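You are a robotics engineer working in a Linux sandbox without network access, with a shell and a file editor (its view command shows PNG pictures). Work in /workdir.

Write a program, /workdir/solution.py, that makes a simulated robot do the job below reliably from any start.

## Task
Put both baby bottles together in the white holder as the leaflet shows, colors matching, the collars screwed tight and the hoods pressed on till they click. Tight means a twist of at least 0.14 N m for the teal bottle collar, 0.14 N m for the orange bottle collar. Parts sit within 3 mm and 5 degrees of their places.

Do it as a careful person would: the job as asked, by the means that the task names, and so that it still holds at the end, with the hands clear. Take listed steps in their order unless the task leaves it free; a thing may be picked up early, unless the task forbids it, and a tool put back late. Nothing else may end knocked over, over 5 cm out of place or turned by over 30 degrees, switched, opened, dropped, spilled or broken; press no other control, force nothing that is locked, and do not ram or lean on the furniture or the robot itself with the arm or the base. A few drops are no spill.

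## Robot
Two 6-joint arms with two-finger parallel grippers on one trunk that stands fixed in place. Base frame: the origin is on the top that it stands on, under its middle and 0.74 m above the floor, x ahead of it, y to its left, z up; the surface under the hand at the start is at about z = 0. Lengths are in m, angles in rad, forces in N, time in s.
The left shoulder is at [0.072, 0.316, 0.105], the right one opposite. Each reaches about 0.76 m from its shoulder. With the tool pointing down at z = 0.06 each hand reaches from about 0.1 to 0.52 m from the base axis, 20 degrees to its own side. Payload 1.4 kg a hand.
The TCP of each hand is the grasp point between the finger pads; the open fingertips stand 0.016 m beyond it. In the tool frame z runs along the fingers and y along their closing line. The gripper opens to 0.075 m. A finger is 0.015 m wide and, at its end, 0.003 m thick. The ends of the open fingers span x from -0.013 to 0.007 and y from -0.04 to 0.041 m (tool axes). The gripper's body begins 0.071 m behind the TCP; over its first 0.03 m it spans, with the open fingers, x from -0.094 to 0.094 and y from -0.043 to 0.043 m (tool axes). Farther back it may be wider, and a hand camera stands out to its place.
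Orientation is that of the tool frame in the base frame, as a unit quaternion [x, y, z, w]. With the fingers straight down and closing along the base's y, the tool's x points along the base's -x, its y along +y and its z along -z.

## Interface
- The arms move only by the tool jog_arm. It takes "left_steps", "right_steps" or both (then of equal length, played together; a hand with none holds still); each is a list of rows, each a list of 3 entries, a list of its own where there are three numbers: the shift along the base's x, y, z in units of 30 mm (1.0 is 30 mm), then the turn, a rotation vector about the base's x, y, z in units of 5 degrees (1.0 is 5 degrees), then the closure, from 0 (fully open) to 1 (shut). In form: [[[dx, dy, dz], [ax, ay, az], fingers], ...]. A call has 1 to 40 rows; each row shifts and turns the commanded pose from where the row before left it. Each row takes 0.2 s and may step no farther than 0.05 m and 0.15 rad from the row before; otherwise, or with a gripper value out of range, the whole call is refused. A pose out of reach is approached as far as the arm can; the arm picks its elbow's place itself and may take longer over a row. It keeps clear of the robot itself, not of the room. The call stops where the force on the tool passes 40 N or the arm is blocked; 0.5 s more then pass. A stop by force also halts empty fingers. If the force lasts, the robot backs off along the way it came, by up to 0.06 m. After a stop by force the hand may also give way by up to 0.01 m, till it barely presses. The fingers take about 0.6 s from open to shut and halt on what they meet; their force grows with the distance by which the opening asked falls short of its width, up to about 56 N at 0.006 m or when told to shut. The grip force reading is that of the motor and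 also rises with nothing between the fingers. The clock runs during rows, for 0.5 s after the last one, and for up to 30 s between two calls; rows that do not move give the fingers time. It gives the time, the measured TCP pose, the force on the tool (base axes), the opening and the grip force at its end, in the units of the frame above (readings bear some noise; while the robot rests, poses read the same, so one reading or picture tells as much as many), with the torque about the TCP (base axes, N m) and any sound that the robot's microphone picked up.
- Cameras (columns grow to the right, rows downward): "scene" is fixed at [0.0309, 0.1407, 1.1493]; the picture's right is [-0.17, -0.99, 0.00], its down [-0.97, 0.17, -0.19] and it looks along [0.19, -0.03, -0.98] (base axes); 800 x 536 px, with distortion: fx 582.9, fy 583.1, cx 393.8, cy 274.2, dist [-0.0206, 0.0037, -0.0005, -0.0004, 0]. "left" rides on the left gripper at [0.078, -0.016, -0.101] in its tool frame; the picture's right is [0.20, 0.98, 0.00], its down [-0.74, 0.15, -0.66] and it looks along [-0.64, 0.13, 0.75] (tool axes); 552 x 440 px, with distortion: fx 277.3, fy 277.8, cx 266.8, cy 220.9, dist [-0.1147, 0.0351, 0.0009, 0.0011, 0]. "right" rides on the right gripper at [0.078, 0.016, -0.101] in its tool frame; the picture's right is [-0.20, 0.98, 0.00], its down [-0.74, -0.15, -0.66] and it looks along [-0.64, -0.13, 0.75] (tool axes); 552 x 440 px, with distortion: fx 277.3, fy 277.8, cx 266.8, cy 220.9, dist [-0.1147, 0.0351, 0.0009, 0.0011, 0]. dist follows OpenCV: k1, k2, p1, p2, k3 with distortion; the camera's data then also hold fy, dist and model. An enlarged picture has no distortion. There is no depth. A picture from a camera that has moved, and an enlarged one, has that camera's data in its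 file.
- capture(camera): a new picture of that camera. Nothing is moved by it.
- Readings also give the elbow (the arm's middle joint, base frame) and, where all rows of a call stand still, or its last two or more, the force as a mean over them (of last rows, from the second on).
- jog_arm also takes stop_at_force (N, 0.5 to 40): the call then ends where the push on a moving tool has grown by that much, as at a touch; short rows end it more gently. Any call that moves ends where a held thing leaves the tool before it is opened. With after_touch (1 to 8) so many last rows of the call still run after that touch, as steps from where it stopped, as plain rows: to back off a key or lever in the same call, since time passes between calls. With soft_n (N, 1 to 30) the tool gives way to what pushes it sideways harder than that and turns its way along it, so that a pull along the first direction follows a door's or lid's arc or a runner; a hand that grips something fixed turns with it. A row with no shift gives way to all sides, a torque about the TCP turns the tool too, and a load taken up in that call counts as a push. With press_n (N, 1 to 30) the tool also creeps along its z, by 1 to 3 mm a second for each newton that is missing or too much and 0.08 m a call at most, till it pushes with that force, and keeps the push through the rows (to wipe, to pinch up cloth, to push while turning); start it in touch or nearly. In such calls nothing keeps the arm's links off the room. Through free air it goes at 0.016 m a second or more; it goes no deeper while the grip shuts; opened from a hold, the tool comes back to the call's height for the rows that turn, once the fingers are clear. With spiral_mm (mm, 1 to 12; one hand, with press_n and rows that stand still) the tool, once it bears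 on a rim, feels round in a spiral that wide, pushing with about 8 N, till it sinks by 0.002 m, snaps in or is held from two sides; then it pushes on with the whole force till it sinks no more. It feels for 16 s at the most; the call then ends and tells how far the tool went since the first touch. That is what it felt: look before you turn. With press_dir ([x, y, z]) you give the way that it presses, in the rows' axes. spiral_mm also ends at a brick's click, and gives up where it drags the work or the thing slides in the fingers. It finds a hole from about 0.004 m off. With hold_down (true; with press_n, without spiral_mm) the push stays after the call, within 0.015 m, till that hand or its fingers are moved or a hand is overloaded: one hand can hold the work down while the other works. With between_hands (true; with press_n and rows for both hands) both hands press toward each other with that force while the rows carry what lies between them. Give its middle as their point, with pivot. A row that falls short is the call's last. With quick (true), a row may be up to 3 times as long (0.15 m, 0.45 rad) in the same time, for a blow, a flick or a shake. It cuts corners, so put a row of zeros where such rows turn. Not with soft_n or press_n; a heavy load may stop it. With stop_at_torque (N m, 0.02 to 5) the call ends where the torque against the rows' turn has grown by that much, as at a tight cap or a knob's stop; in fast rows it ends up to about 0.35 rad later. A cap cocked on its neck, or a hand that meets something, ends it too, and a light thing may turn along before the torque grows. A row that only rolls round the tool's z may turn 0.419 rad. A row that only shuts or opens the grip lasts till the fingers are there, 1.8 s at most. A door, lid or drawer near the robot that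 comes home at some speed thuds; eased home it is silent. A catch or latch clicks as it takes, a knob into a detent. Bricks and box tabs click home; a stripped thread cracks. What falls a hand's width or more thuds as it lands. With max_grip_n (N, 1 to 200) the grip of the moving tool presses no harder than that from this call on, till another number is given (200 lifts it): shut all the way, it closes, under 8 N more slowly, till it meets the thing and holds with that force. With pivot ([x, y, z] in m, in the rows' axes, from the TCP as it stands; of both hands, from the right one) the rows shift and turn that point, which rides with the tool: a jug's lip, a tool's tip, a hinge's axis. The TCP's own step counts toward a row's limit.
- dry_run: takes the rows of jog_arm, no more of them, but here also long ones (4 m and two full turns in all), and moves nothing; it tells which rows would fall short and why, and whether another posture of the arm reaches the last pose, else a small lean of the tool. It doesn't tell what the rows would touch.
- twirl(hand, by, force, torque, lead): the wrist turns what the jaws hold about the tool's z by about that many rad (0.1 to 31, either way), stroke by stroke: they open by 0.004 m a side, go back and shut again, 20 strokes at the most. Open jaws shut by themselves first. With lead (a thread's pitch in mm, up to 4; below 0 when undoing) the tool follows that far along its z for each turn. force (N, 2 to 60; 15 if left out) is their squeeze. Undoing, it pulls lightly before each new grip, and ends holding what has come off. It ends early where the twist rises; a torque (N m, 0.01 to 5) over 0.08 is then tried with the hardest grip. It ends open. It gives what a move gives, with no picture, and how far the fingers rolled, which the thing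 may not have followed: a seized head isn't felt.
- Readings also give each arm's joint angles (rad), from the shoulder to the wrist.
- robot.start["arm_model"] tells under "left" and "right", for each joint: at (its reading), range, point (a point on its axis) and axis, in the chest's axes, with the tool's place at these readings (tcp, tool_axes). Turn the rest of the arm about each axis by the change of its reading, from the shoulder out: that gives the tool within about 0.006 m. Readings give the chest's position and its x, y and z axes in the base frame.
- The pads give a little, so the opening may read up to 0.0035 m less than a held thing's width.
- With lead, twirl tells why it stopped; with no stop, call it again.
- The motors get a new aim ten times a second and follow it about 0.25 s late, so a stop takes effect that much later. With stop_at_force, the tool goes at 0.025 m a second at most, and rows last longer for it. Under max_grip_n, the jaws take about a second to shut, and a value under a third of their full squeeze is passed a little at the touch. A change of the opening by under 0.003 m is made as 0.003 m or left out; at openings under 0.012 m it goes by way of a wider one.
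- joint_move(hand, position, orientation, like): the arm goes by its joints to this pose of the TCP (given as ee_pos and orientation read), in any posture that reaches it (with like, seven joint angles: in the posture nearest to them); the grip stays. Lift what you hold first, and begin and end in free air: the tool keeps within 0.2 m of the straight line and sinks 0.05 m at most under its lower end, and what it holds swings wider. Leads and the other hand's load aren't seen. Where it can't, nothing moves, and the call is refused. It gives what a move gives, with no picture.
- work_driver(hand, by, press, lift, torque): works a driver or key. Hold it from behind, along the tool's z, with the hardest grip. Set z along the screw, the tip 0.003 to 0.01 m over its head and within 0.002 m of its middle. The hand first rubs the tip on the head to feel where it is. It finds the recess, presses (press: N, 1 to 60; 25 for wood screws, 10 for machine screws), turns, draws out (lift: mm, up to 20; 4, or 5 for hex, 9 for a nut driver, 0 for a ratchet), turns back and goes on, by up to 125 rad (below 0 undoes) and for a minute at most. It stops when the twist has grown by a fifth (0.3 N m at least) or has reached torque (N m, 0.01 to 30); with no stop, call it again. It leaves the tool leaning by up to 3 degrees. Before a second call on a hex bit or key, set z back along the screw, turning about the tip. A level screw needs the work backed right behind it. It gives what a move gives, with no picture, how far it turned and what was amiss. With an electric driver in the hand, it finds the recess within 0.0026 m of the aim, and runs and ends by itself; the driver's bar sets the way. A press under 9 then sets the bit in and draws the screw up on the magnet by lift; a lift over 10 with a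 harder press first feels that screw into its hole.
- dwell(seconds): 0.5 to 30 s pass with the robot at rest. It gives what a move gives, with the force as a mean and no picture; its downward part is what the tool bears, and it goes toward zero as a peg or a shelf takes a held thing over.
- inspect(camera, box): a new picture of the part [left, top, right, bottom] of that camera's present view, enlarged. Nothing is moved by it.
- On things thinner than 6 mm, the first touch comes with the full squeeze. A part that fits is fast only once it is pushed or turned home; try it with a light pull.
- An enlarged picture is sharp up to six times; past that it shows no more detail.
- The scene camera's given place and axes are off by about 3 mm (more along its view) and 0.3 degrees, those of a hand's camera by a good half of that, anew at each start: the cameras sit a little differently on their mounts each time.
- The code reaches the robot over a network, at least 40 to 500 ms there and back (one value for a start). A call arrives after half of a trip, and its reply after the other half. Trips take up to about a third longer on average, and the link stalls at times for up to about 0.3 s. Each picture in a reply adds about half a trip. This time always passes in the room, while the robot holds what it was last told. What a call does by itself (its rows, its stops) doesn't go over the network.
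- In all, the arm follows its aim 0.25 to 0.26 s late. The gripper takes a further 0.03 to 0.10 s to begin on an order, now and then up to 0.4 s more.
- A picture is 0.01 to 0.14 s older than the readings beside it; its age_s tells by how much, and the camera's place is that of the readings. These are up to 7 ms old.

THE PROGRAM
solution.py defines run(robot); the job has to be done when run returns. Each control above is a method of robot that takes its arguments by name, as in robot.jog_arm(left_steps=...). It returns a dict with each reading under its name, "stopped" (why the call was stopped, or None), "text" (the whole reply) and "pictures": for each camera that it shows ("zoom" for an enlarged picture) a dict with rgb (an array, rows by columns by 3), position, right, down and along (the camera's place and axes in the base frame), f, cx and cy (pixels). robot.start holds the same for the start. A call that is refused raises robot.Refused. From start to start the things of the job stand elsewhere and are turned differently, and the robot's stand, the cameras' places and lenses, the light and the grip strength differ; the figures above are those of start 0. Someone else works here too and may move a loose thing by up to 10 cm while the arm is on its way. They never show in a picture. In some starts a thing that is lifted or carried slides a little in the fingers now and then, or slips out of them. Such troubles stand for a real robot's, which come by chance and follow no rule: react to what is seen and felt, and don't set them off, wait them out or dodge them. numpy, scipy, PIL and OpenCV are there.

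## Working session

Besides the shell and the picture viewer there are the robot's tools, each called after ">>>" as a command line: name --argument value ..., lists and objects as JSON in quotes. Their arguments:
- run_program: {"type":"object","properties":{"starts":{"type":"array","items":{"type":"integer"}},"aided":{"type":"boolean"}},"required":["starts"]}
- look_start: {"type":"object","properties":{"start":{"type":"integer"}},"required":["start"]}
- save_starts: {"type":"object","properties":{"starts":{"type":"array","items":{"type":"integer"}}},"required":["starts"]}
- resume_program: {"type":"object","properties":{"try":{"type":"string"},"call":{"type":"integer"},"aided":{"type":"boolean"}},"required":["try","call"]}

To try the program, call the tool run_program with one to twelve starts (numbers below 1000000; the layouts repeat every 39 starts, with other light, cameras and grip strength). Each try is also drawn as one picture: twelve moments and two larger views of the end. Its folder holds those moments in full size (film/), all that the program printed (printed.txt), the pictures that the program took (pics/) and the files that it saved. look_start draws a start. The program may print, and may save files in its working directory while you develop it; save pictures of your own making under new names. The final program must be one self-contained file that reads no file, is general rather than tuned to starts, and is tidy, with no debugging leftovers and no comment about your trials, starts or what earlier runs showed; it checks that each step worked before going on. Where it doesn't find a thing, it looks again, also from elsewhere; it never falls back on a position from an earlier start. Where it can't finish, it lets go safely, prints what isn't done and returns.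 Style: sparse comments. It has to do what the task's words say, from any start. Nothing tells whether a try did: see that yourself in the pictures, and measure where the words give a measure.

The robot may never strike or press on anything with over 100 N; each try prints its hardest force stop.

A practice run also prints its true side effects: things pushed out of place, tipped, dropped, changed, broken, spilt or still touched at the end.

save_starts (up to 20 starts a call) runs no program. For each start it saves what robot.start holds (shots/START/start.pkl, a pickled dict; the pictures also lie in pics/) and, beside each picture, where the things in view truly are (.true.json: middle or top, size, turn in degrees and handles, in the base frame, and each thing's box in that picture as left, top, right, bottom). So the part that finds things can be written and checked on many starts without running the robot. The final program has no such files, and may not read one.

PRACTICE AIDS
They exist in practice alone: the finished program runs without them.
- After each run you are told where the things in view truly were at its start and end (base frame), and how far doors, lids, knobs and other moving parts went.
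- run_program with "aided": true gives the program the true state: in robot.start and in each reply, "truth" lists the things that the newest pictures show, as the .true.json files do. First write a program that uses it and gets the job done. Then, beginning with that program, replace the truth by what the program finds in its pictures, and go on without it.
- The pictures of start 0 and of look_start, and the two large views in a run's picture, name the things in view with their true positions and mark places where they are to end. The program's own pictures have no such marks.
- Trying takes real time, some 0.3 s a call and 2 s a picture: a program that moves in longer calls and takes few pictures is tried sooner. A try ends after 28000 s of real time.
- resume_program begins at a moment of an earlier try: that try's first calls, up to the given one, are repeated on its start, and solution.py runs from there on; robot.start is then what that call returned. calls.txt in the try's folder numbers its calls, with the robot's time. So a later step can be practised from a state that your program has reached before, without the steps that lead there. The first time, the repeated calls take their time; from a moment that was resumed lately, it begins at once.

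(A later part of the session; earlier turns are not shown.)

>>> run_program --starts '[78,79,80,83,84,85,86,87]' --aided true

```text
start 78: the program ran to its end; ended at 983 s after 717 calls; force stops 0; side effects: wb collar teal is still touched; picture: runs/026_start78/film.png
truly, at the start (base frame, m): bottle holder middle [0.385, 0.137, 0.016], turned -107.0 degrees; tall baby bottle middle [0.329, 0.425, 0.07], turned -85.0 degrees; long vent tube middle [0.214, 0.253, 0.013], turned -54.0 degrees; wide teat middle [0.504, 0.487, 0.019], turned 59.0 degrees; short baby bottle middle [0.224, 0.384, 0.045], turned 131.0 degrees; short vent tube middle [0.462, 0.589, 0.017], turned 135.0 degrees; wide teat middle [0.141, 0.14, 0.019], turned -16.0 degrees; teal bottle collar middle [0.219, 0.049, 0.01], turned 161.0 degrees; teal bottle hood middle [0.256, -0.176, 0.024], turned -146.0 degrees; orange bottle collar middle [0.241, -0.085, 0.01], turned -75.0 degrees; orange bottle hood middle [0.434, -0.045, 0.024], turned 85.0 degrees; pink button rim middle [0.315, -0.34, 0.012], turned -90.0 degrees; orange button rim middle [0.385, -0.41, 0.012], turned -90.0 degrees; red button rim middle [0.315, -0.41, 0.012], turned -90.0 degrees; blue button rim middle [0.245, -0.34, 0.012], turned -90.0 degrees; green button rim middle [0.385, -0.48, 0.012], turned -90.0 degrees
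truly, at the end (base frame, m): bottle holder middle [0.386, 0.137, 0.016], turned -107.0 degrees; tall baby bottle middle [0.4, 0.187, 0.076], turned -158.0 degrees; long vent tube middle [0.4, 0.187, 0.087], turned 109.0 degrees; wide teat middle [0.368, 0.086, 0.118], turned 125.0 degrees; short baby bottle middle [0.369, 0.086, 0.051], turned -178.0 degrees; wide teat middle [0.401, 0.187, 0.168], turned -15.0 degrees; teal bottle collar middle [0.243, 0.455, 0.329], turned 75.0 degrees; teal bottle hood middle [0.256, -0.176, 0.024], turned -146.0 degrees; orange bottle collar middle [0.369, 0.086, 0.095], turned 130.0 degrees; orange bottle hood middle [0.434, -0.045, 0.024], turned 85.0 degrees; yellow button rim middle [0.245, -0.48, 0.012], turned -90.0 degrees; purple button rim middle [0.245, -0.41, 0.012], turned -90.0 degrees; teal button rim middle [0.315, -0.48, 0.012], turned -90.0 degrees; red button rim middle [0.315, -0.41, 0.012], turned -90.0 degrees; blue button rim middle [0.245, -0.34, 0.012], turned -90.0 degrees; pink button rim middle [0.315, -0.34, 0.012], turned -90.0 degrees

start 79: the program did not end by itself; ended at 140 s after 78 calls; force stops 0; side effects: wb bottle orange is still touched; picture: runs/026_start79/film.png
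truly, at the start (base frame, m): bottle holder middle [0.199, -0.144, 0.016], turned -103.0 degrees; tall baby bottle middle [0.227, 0.041, 0.07], turned 128.0 degrees; long vent tube middle [0.354, -0.06, 0.013], turned 106.0 degrees; wide teat middle [0.386, 0.183, 0.025], turned 120.0 degrees; short baby bottle middle [0.297, 0.201, 0.045], turned -23.0 degrees; short vent tube middle [0.209, 0.163, 0.013], turned -25.0 degrees; wide teat middle [0.141, 0.125, 0.019], turned 95.0 degrees; teal bottle collar middle [0.294, -0.494, 0.01], turned -135.0 degrees; teal bottle hood middle [0.184, -0.371, 0.024], turned 152.0 degrees; orange bottle collar middle [0.381, -0.261, 0.01], turned -153.0 degrees; orange bottle hood middle [0.28, -0.377, 0.024], turned -157.0 degrees; drying stand middle [0.415, 0.171, 0.023], turned -95.0 degrees; leaflet middle [0.596, -0.065, 0.133], turned -89.0 degrees; pink button rim middle [0.315, -0.64, 0.012], turned -90.0 degrees; blue button rim middle [0.245, -0.64, 0.012], turned -90.0 degrees
truly, at the end (base frame, m): bottle holder middle [0.199, -0.144, 0.016], turned -103.0 degrees; long vent tube middle [0.354, -0.06, 0.013], turned 106.0 degrees; wide teat middle [0.386, 0.183, 0.025], turned 120.0 degrees; short baby bottle middle [0.188, -0.195, 0.098], turned -103.0 degrees; wide teat middle [0.141, 0.125, 0.019], turned 95.0 degrees; teal bottle collar middle [0.294, -0.494, 0.01], turned -135.0 degrees; teal bottle hood middle [0.184, -0.371, 0.024], turned 152.0 degrees; orange bottle collar middle [0.381, -0.261, 0.01], turned -153.0 degrees; blue button rim middle [0.245, -0.64, 0.012], turned -90.0 degrees; pink button rim middle [0.315, -0.64, 0.012], turned -90.0 degrees; leaflet middle [0.596, -0.065, 0.133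], turned -89.0 degrees; drying stand middle [0.415, 0.171, 0.023], turned -95.0 degrees

start 80: the program ran to its end; ended at 903 s after 583 calls; force stops 0; side effects: none; picture: runs/026_start80/film.png
truly, at the start (base frame, m): bottle holder middle [0.247, -0.168, 0.016], turned 1.0 degrees; tall baby bottle middle [0.108, 0.093, 0.07], turned 174.0 degrees; long vent tube middle [0.33, 0.301, 0.013], turned -40.0 degrees; wide teat middle [0.41, 0.179, 0.025], turned -176.0 degrees; short baby bottle middle [0.308, -0.006, 0.045], turned 77.0 degrees; short vent tube middle [0.33, 0.123, 0.013], turned -84.0 degrees; wide teat middle [0.415, -0.216, 0.019], turned -143.0 degrees; teal bottle collar middle [0.393, -0.052, 0.01], turned 173.0 degrees; teal bottle hood middle [0.22, -0.045, 0.024], turned 56.0 degrees; orange bottle collar middle [0.316, -0.305, 0.01], turned 79.0 degrees; orange bottle hood middle [0.268, -0.454, 0.024], turned 9.0 degrees; drying stand middle [0.434, 0.16, 0.023], turned -99.0 degrees; leaflet middle [0.604, -0.1, 0.133], turned -90.0 degrees; pink button rim middle [0.315, -0.64, 0.012], turned -90.0 degrees; blue button rim middle [0.245, -0.64, 0.012], turned -90.0 degrees
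truly, at the end (base frame, m): bottle holder middle [0.246, -0.168, 0.016], turned 1.0 degrees; tall baby bottle middle [0.193, -0.169, 0.076], turned 11.0 degrees; long vent tube middle [0.192, -0.169, 0.087], turned -114.0 degrees; short baby bottle middle [0.297, -0.167, 0.051], turned -36.0 degrees; teal bottle collar middle [0.193, -0.169, 0.145], turned 100.0 degrees; teal bottle hood middle [0.193, -0.169, 0.17], turned 107.0 degrees; orange bottle collar middle [0.297, -0.167, 0.095], turned -31.0 degrees; orange bottle hood middle [0.297, -0.167, 0.12], turned 139.0 degrees; blue button rim middle [0.245, -0.64, 0.012], turned -90.0 degrees; pink button rim middle [0.315, -0.64, 0.012], turned -90.0 degrees; purple button rim middle [0.245, -0.71, 0.012], turned -90.0 degrees; red button rim middle [0.315, -0.71, 0.012], turned -90.0 degrees; orange button rim middle [0.385, -0.71, 0.012], turned -90.0 degrees

start 83: the program ran to its end; ended at 1228 s after 696 calls; force stops 0; side effects: none; picture: runs/026_start83/film.png
truly, at the start (base frame, m): bottle holder middle [0.18, 0.056, 0.016], turned -152.0 degrees; tall baby bottle middle [0.31, 0.396, 0.07], turned 93.0 degrees; long vent tube middle [0.186, 0.257, 0.013], turned 26.0 degrees; wide teat middle [0.349, 0.074, 0.019], turned -112.0 degrees; short baby bottle middle [0.302, 0.28, 0.045], turned -81.0 degrees; short vent tube middle [0.274, 0.533, 0.013], turned -64.0 degrees; wide teat middle [0.399, -0.101, 0.019], turned -145.0 degrees; teal bottle collar middle [0.317, -0.159, 0.01], turned 85.0 degrees; teal bottle hood middle [0.286, -0.252, 0.024], turned 52.0 degrees; orange bottle collar middle [0.399, -0.015, 0.01], turned -175.0 degrees; orange bottle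 hood middle [0.413, -0.193, 0.024], turned -92.0 degrees; drying stand middle [0.41, 0.335, 0.023], turned -90.0 degrees; pink button rim middle [0.315, -0.44, 0.012], turned -90.0 degrees; orange button rim middle [0.385, -0.51, 0.012], turned -90.0 degrees; red button rim middle [0.315, -0.51, 0.012], turned -90.0 degrees; leaflet middle [0.598, 0.101, 0.133], turned -91.0 degrees
truly, at the end (base frame, m): bottle holder middle [0.18, 0.056, 0.016], turned -152.0 degrees; tall baby bottle middle [0.225, 0.079, 0.076], turned -50.0 degrees; long vent tube middle [0.226, 0.079, 0.087], turned 124.0 degrees; wide teat middle [0.134, 0.03, 0.118], turned -125.0 degrees; short baby bottle middle [0.135, 0.03, 0.051], turned -112.0 degrees; teal bottle collar middle [0.225, 0.079, 0.145], turned -36.0 degrees; teal bottle hood middle [0.225, 0.079, 0.17], turned 53.0 degrees; orange bottle collar middle [0.135, 0.03, 0.095], turned -95.0 degrees; orange bottle hood middle [0.135, 0.03, 0.12], turned -61.0 degrees; blue button rim middle [0.245, -0.44, 0.012], turned -90.0 degrees; purple button rim middle [0.245, -0.51, 0.012], turned -90.0 degrees; pink button rim middle [0.315, -0.44, 0.012], turned -90.0 degrees; red button rim middle [0.315, -0.51, 0.012], turned -90.0 degrees; teal button rim middle [0.315, -0.58, 0.012], turned -90.0 degrees; orange button rim middle [0.385, -0.51, 0.012], turned -90.0 degrees; drying stand middle [0.41, 0.335, 0.023], turned -90.0 degrees

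start 84: the program ran to its end; ended at 307 s after 197 calls; force stops 0; side effects: none; picture: runs/026_start84/film.png
truly, at the start (base frame, m): bottle holder middle [0.213, -0.227, 0.016], turned -64.0 degrees; tall baby bottle middle [0.085, 0.143, 0.07], turned 21.0 degrees; long vent tube middle [0.302, 0.371, 0.013], turned 63.0 degrees; wide teat middle [0.526, 0.172, 0.019], turned 65.0 degrees; short baby bottle middle [0.31, 0.08, 0.045], turned 69.0 degrees; short vent tube middle [0.466, 0.037, 0.013], turned -64.0 degrees; wide teat middle [0.162, -0.003, 0.019], turned -62.0 degrees; teal bottle collar middle [0.401, -0.46, 0.01], turned -152.0 degrees; teal bottle hood middle [0.149, -0.447, 0.024], turned -7.0 degrees; orange bottle collar middle [0.362, -0.302, 0.01], turned -69.0 degrees; orange bottle hood middle [0.438, -0.146, 0.024], turned -136.0 degrees; drying stand middle [0.407, 0.124, 0.023], turned -89.0 degrees; leaflet middle [0.602, -0.109, 0.133], turned -88.0 degrees; pink button rim middle [0.315, -0.64, 0.012], turned -90.0 degrees; blue button rim middle [0.245, -0.64, 0.012], turned -90.0 degrees; orange button rim middle [0.385, -0.71, 0.012], turned -90.0 degrees
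truly, at the end (base frame, m): bottle holder middle [0.213, -0.227, 0.016], turned -64.0 degrees; tall baby bottle middle [0.085, 0.143, 0.07], turned 21.0 degrees; long vent tube middle [0.302, 0.371, 0.013], turned 63.0 degrees; wide teat middle [0.526, 0.172, 0.019], turned 65.0 degrees; short baby bottle middle [0.31, 0.08, 0.045], turned 69.0 degrees; short vent tube middle [0.466, 0.037, 0.013], turned -64.0 degrees; wide teat middle [0.162, -0.003, 0.019], turned -62.0 degrees; teal bottle collar middle [0.401, -0.46, 0.01], turned -152.0 degrees; orange bottle collar middle [0.362, -0.302, 0.01], turned -69.0 degrees; orange bottle hood middle [0.438, -0.146, 0.024], turned -136.0 degrees; blue button rim middle [0.245, -0.64, 0.012], turned -90.0 degrees; purple button rim middle [0.245, -0.71, 0.012], turned -90.0 degrees; red button rim middle [0.315, -0.71, 0.012], turned -90.0 degrees

start 85: the program ran to its end; ended at 46 s after 40 calls; force stops 0; side effects: none; picture: runs/026_start85/film.png
truly, at the start (base frame, m): bottle holder middle [0.217, 0.299, 0.016], turned -122.0 degrees; tall baby bottle middle [0.325, 0.535, 0.07], turned 76.0 degrees; long vent tube middle [0.221, 0.538, 0.013], turned -36.0 degrees; wide teat middle [0.385, 0.187, 0.019], turned 145.0 degrees; short baby bottle middle [0.412, 0.307, 0.045], turned 156.0 degrees; short vent tube middle [0.109, 0.665, 0.013], turned 179.0 degrees; wide teat middle [0.356, 0.09, 0.019], turned 81.0 degrees; teal bottle collar middle [0.174, -0.001, 0.01], turned -79.0 degrees; teal bottle hood middle [0.422, -0.043, 0.024], turned 149.0 degrees; orange bottle collar middle [0.233, 0.096, 0.01], turned 32.0 degrees; orange bottle hood middle [0.434, 0.084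, 0.024], turned 88.0 degrees; orange button rim middle [0.385, -0.31, 0.012], turned -90.0 degrees; green button rim middle [0.385, -0.38, 0.012], turned -90.0 degrees; red button rim middle [0.315, -0.31, 0.012], turned -90.0 degrees; pink button rim middle [0.315, -0.24, 0.012], turned -90.0 degrees; teal button rim middle [0.315, -0.38, 0.012], turned -90.0 degrees
truly, at the end (base frame, m): bottle holder middle [0.217, 0.299, 0.016], turned -122.0 degrees; tall baby bottle middle [0.325, 0.535, 0.07], turned 76.0 degrees; wide teat middle [0.385, 0.187, 0.019], turned 145.0 degrees; short baby bottle middle [0.412, 0.307, 0.045], turned 156.0 degrees; short vent tube middle [0.109, 0.665, 0.013], turned 179.0 degrees; wide teat middle [0.356, 0.09, 0.019], turned 81.0 degrees; teal bottle collar middle [0.174, -0.001, 0.01], turned -79.0 degrees; teal bottle hood middle [0.422, -0.043, 0.024], turned 149.0 degrees; orange bottle collar middle [0.233, 0.096, 0.01], turned 32.0 degrees; orange bottle hood middle [0.434, 0.084, 0.024], turned 88.0 degrees; yellow button rim middle [0.245, -0.38, 0.012], turned -90.0 degrees; teal button rim middle [0.315, -0.38, 0.012], turned -90.0 degrees; purple button rim middle [0.245, -0.31, 0.012], turned -90.0 degrees; red button rim middle [0.315, -0.31, 0.012], turned -90.0 degrees; green button rim middle [0.385, -0.38, 0.012], turned -90.0 degrees; drying stand middle [0.41, 0.535, 0.023], turned -90.0 degrees

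start 86: the program ran to its end; ended at 970 s after 608 calls; force stops 0; side effects: none; picture: runs/026_start86/film.png
truly, at the start (base frame, m): bottle holder middle [0.301, -0.101, 0.016], turned -86.0 degrees; tall baby bottle middle [0.194, -0.039, 0.07], turned 1.0 degrees; long vent tube middle [0.415, 0.294, 0.016], turned -163.0 degrees; wide teat middle [0.564, 0.173, 0.019], turned 143.0 degrees; short baby bottle middle [0.321, 0.085, 0.045], turned 158.0 degrees; short vent tube middle [0.177, 0.127, 0.013], turned -170.0 degrees; wide teat middle [0.405, -0.067, 0.019], turned -81.0 degrees; teal bottle collar middle [0.431, -0.346, 0.01], turned -178.0 degrees; teal bottle hood middle [0.438, -0.252, 0.024], turned 173.0 degrees; orange bottle collar middle [0.169, -0.283, 0.01], turned -53.0 degrees; orange bottle hood middle [0.159, -0.173, 0.024], turned -114.0 degrees; drying stand middle [0.41, 0.135, 0.023], turned -90.0 degrees; leaflet middle [0.604, -0.1, 0.133], turned -90.0 degrees; pink button rim middle [0.315, -0.64, 0.012], turned -90.0 degrees; blue button rim middle [0.245, -0.64, 0.012], turned -90.0 degrees
truly, at the end (base frame, m): bottle holder middle [0.301, -0.1, 0.016], turned -87.0 degrees; tall baby bottle middle [0.3, -0.047, 0.076], turned 60.0 degrees; long vent tube middle [0.299, -0.047, 0.087], turned 77.0 degrees; short baby bottle middle [0.305, -0.153, 0.051], turned -105.0 degrees; teal bottle collar middle [0.3, -0.047, 0.145], turned -86.0 degrees; teal bottle hood middle [0.3, -0.047, 0.17], turned 163.0 degrees; orange bottle collar middle [0.305, -0.153, 0.095], turned -21.0 degrees; orange bottle hood middle [0.305, -0.153, 0.12], turned -65.0 degrees; blue button rim middle [0.245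, -0.64, 0.012], turned -90.0 degrees; pink button rim middle [0.315, -0.64, 0.012], turned -90.0 degrees; purple button rim middle [0.245, -0.71, 0.012], turned -90.0 degrees; red button rim middle [0.315, -0.71, 0.012], turned -90.0 degrees

start 87: the program ran to its end; ended at 796 s after 574 calls; force stops 0; side effects: wb collar teal is still touched; picture: runs/026_start87/film.png
truly, at the start (base frame, m): bottle holder middle [0.302, 0.184, 0.016], turned -93.0 degrees; tall baby bottle middle [0.197, 0.336, 0.07], turned -2.0 degrees; long vent tube middle [0.324, 0.408, 0.013], turned -177.0 degrees; wide teat middle [0.511, 0.429, 0.019], turned 39.0 degrees; short baby bottle middle [0.419, 0.17, 0.045], turned 85.0 degrees; short vent tube middle [0.135, 0.472, 0.013], turned 18.0 degrees; wide teat middle [0.433, 0.079, 0.019], turned -109.0 degrees; teal bottle collar middle [0.333, -0.026, 0.01], turned 32.0 degrees; teal bottle hood middle [0.206, -0.042, 0.024], turned -127.0 degrees; orange bottle collar middle [0.197, 0.121, 0.01], turned -13.0 degrees; orange bottle hood middle [0.492, -0.192, 0.024], turned -112.0 degrees; pink button rim middle [0.315, -0.34, 0.012], turned -90.0 degrees; orange button rim middle [0.385, -0.41, 0.012], turned -90.0 degrees; red button rim middle [0.315, -0.41, 0.012], turned -90.0 degrees; green button rim middle [0.385, -0.48, 0.012], turned -90.0 degrees; teal button rim middle [0.315, -0.48, 0.012], turned -90.0 degrees
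truly, at the end (base frame, m): bottle holder middle [0.302, 0.184, 0.016], turned -93.0 degrees; tall baby bottle middle [0.265, 0.418, 0.027], turned -127.0 degrees; long vent tube middle [0.276, 0.407, 0.017], turned 67.0 degrees; wide teat middle [0.14, 0.485, 0.019], turned -2.0 degrees; short baby bottle middle [0.3, 0.132, 0.051], turned 18.0 degrees; wide teat middle [0.301, 0.132, 0.118], turned 170.0 degrees; teal bottle collar middle [0.244, 0.453, 0.332], turned 22.0 degrees; teal bottle hood middle [0.206, -0.042, 0.024], turned -127.0 degrees; orange bottle collar middle [0.3, 0.132, 0.095], turned -45.0 degrees; orange bottle hood middle [0.492, -0.192, 0.024], turned -112.0 degrees; yellow button rim middle [0.245, -0.48, 0.012], turned -90.0 degrees; purple button rim middle [0.245, -0.41, 0.012], turned -90.0 degrees; teal button rim middle [0.315, -0.48, 0.012], turned -90.0 degrees; red button rim middle [0.315, -0.41, 0.012], turned -90.0 degrees; blue button rim middle [0.245, -0.34, 0.012], turned -90.0 degrees; pink button rim middle [0.315, -0.34, 0.012], turned -90.0 degrees
```

```bash
cd /workdir; for d in runs/026_*; do r=${d#runs/}; echo "== $r"; ./tr $r '>>>|!!.*(limit|block|crack|thud)' 150 | cut -c1-130; done
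```

```text
== 026_start78
 162  218 >>> Trouble: the tall bottle does not go down
 400  514 >>> Trouble: the place of the orange collar is not where it was
 436  565 >>> Trouble: the orange collar does not show in the fingers
 612  852 >>> Trouble: the teal collar does not sit right
 652  898 >>> Trouble: the teal collar does not sit right
 676  927 >>> Trouble: the place of the teal collar is not where it was
 716  980 >>> Trouble: the teal collar does not show in the fingers
 717  983 >>> Not done: the orange hood is not on the orange side; the teal collar is not on the teal side; the teal hood is not o
== 026_start79
== 026_start80
 260  378 >>> Trouble: the teat does not show in the fingers
 583  903 >>> Both bottles are together.
== 026_start83
 380  653 >>> Trouble: the orange collar does not show in the fingers
 696 1228 >>> Both bottles are together.
== 026_start84
  48   80 >>> Trouble: the right camera does not find the holder
  79  127 >>> Trouble: the right camera does not find the holder
 104  165 >>> Trouble: the right camera does not find the holder
 127  203 >>> Trouble: the right camera does not find the holder
 151  239 >>> Trouble: the right camera does not find the holder
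 174  270 >>> Trouble: the right camera does not find the holder
 197  307 >>> Trouble: the right camera does not find the holder
 197  307 >>> Not done: the short bottle is not on the orange side; the short vent is not on the orange side; the teat is not on t
== 026_start85
  15   24 >>> Trouble: the left camera does not find the holder
  20   28 >>> Trouble: the left camera does not find the holder
  24   31 >>> Trouble: the left camera does not find the holder
  28   35 >>> Trouble: the left camera does not find the holder
  32   38 >>> Trouble: the left camera does not find the holder
  36   42 >>> Trouble: the left camera does not find the holder
  40   46 >>> Trouble: the left camera does not find the holder
  40   46 >>> Not done: the short bottle is not on the orange side; the short vent is not on the orange side; the teat is not on t
== 026_start86
 608  970 >>> Both bottles are together.
== 026_start87
 223  303 >>> Trouble: the teat is not where it was
 440  618 >>> Trouble: the teal collar does not sit right
 462  646 >>> Trouble: the teal collar does not show in the fingers
 480  670 >>> Trouble: the teal collar is not where it was
 513  708 >>> Trouble: the teal collar does not show in the fingers
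 543  748 >>> Trouble: the place of the teal collar is not where it was
 573  793 >>> Trouble: the place of the teal collar is not where it was
 574  796 >>> Not done: the orange hood is not on the orange side; the teal collar is not on the teal side; the teal hood is not o
```

```bash
cd /workdir && ./tr 026_start79 . | tail -4; tail -c 600 runs/026_start79/printed.txt | grep -v '^ *$' | tail -5; ./tr 026_start84 . | sed -n '/calibrate R/,/Trouble/p' | head -8; ./tr 026_start78 . 150 | sed -n '/take . teal collar/,$p' | grep -v plan | head -42 | cut -c11-
```

```text
  72  128  lower Y (0.3,-0.7,-0.6) [1. 0. 2.]
  73  130  shut 54.9
  76  134  see short bottle v27 l Y  q0.67/0.93 q0.68/0.93 (298,200,106) t0 err(1,0,-1) T0 in(-0.0,-0.7,1.0) -30
  76  134 place L short bottle orange-stack
  47   79  calibrate R
  47   79   -> N
  48   80 >>> Trouble: the right camera does not find the holder
  72  117  calibrate R
  75  121   holder v27 r Y  q1.00/0.98 s2 (217,-227) err(4,0)
  78  123   holder v28 r Y  q1.00/0.99 s0 (217,-227) err(4,0)
  78  123   -> N
  79  127 >>> Trouble: the right camera does not find the holder
take L teal collar 0.70
 see teal collar v126 l Y  q0.67/1.00 q0.73/1.00 (216,48,9) t0 err(-3,-1,-1) T0
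 lower Y (-0.1,-0.6,0.5) [0. 1. 1.]
 shut 54.2
 see teal collar v128 l Y  q0.50/0.92 q0.48/0.90 (216,48,47) t0 err(-4,-1,-0) T0 in(-1.0,0.2,7.7) -39
place L teal collar teal-stack
 see teal collar v129 l Y  q0.40/0.90 q0.50/0.93 (400,187,210) t1 err(1,-2,-3) T1 in(-3.2,0.9,12.8) -40
 see teal-stack v129 l Y  q0.42/0.52 q0.48/0.51 (396,188,77) t0 err(-4,1,1) T0
 see teal collar v130 l Y  q0.52/0.82 q0.54/0.83 (397,189,172) t0 err(3,-1,-4) T1 in(-3.4,1.0,13.5) -40
 see teal-stack v130 l Y  q0.60/0.66 q0.60/0.66 (396,188,76) t0 err(-4,1,0) T0
 lower N (1.4,0.7,6.3) [-2.  0. -1.]
 see teal collar v131 l Y  q0.55/0.83 q0.55/0.83 (395,188,171) t1 err(2,-2,-4) T1 in(-3.4,1.0,13.7) -40
 see teal-stack v131 l Y  q0.56/0.66 q0.55/0.66 (396,188,76) t0 err(-4,1,-0) T0
 lower Y (3.5,-0.7,3.9) [ 1. -0.  3.]
sits L teal collar teal-stack
 see teal-stack v132 l Y  q0.74/0.43 q0.74/0.43 (397,188,75) t0 err(-3,1,-1) T0
 see teal collar v132 l Y  q0.44/0.83 q0.96/0.84 (396,189,152) t22 err(-1,0,-2) T22
 see teal-stack v133 l Y  q0.65/0.60 q0.65/0.60 (398,189,76) t0 err(-2,2,0) T0
 see teal collar v133 l Y  q0.49/0.86 q0.90/0.85 (398,190,151) t22 err(1,1,-3) T22
 -> N
>>> Trouble: the teal collar does not sit right
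survey
 holder v134 s Y  q1.00/0.66 s0 (382,138) err(-4,1)
 -> 0.88 L 0.70 None w0.056
take L teal collar 0.70
 see teal collar v136 l Y  q0.90/0.81 (396,190,152) t22 err(-1,1,-2) T22
 lower Y (-0.5,-0.3,0.9) [0. 0. 3.]
 shut 54.5
 see teal collar v138 l Y  q0.49/0.92 q0.49/0.92 (396,190,199) t22 err(-1,1,-0) T22 in(-0.8,0.2,6.9) -40
place L teal collar teal-stack
 see teal collar v139 l Y  q0.37/0.90 q0.50/0.89 (403,190,209) t0 err(4,3,-3) T0 in(-3.1,0.7,12.0) -40
 see teal-stack v139 l Y  q0.44/0.51 q0.44/0.51 (397,190,76) t0 err(-3,3,-0) T0
 see teal collar v140 l Y  q0.50/0.88 q0.50/0.86 (397,191,174) t0 err(4,3,-3) T0 in(-3.2,0.7,12.3) -40
 see teal-stack v140 l Y  q0.57/0.65 q0.57/0.65 (397,190,75) t0 err(-3,3,-1) T0
 lower Y (2.2,0.2,3.6) [ 0. -0.  4.]
sits L teal collar teal-stack
 see teal-stack v141 l Y  q0.63/0.48 q0.63/0.48 (397,189,76) t0 err(-3,2,-0) T0
 see teal collar v141 l Y  q0.25/0.77 q0.54/0.72 (401,187,151) t19 err(-1,2,-2) T20
 see teal-stack v142 l Y  q0.66/0.51 q0.66/0.51 (397,190,76) t0 err(-3,3,0) T0
 see teal collar v142 l Y  q0.21/0.62 q0.72/0.68 (401,186,151) t20 err(-1,1,-2) T20
 -> N
>>> Trouble: the teal collar does not sit right
```

```bash
cd /workdir && ls && wc -l src/*.py
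```

```text
__pycache__
dev
mk
pics
pr
res
runs
shots
solution.py
src
src_old1
start0
tiles
tpall
tr
v
vw
  233 src/arm.py
   83 src/cal.py
  172 src/find.py
  332 src/job.py
   97 src/kin.py
  156 src/parts.py
  132 src/plan.py
  261 src/rig.py
  226 src/scout.py
  271 src/vis.py
 1963 total
```

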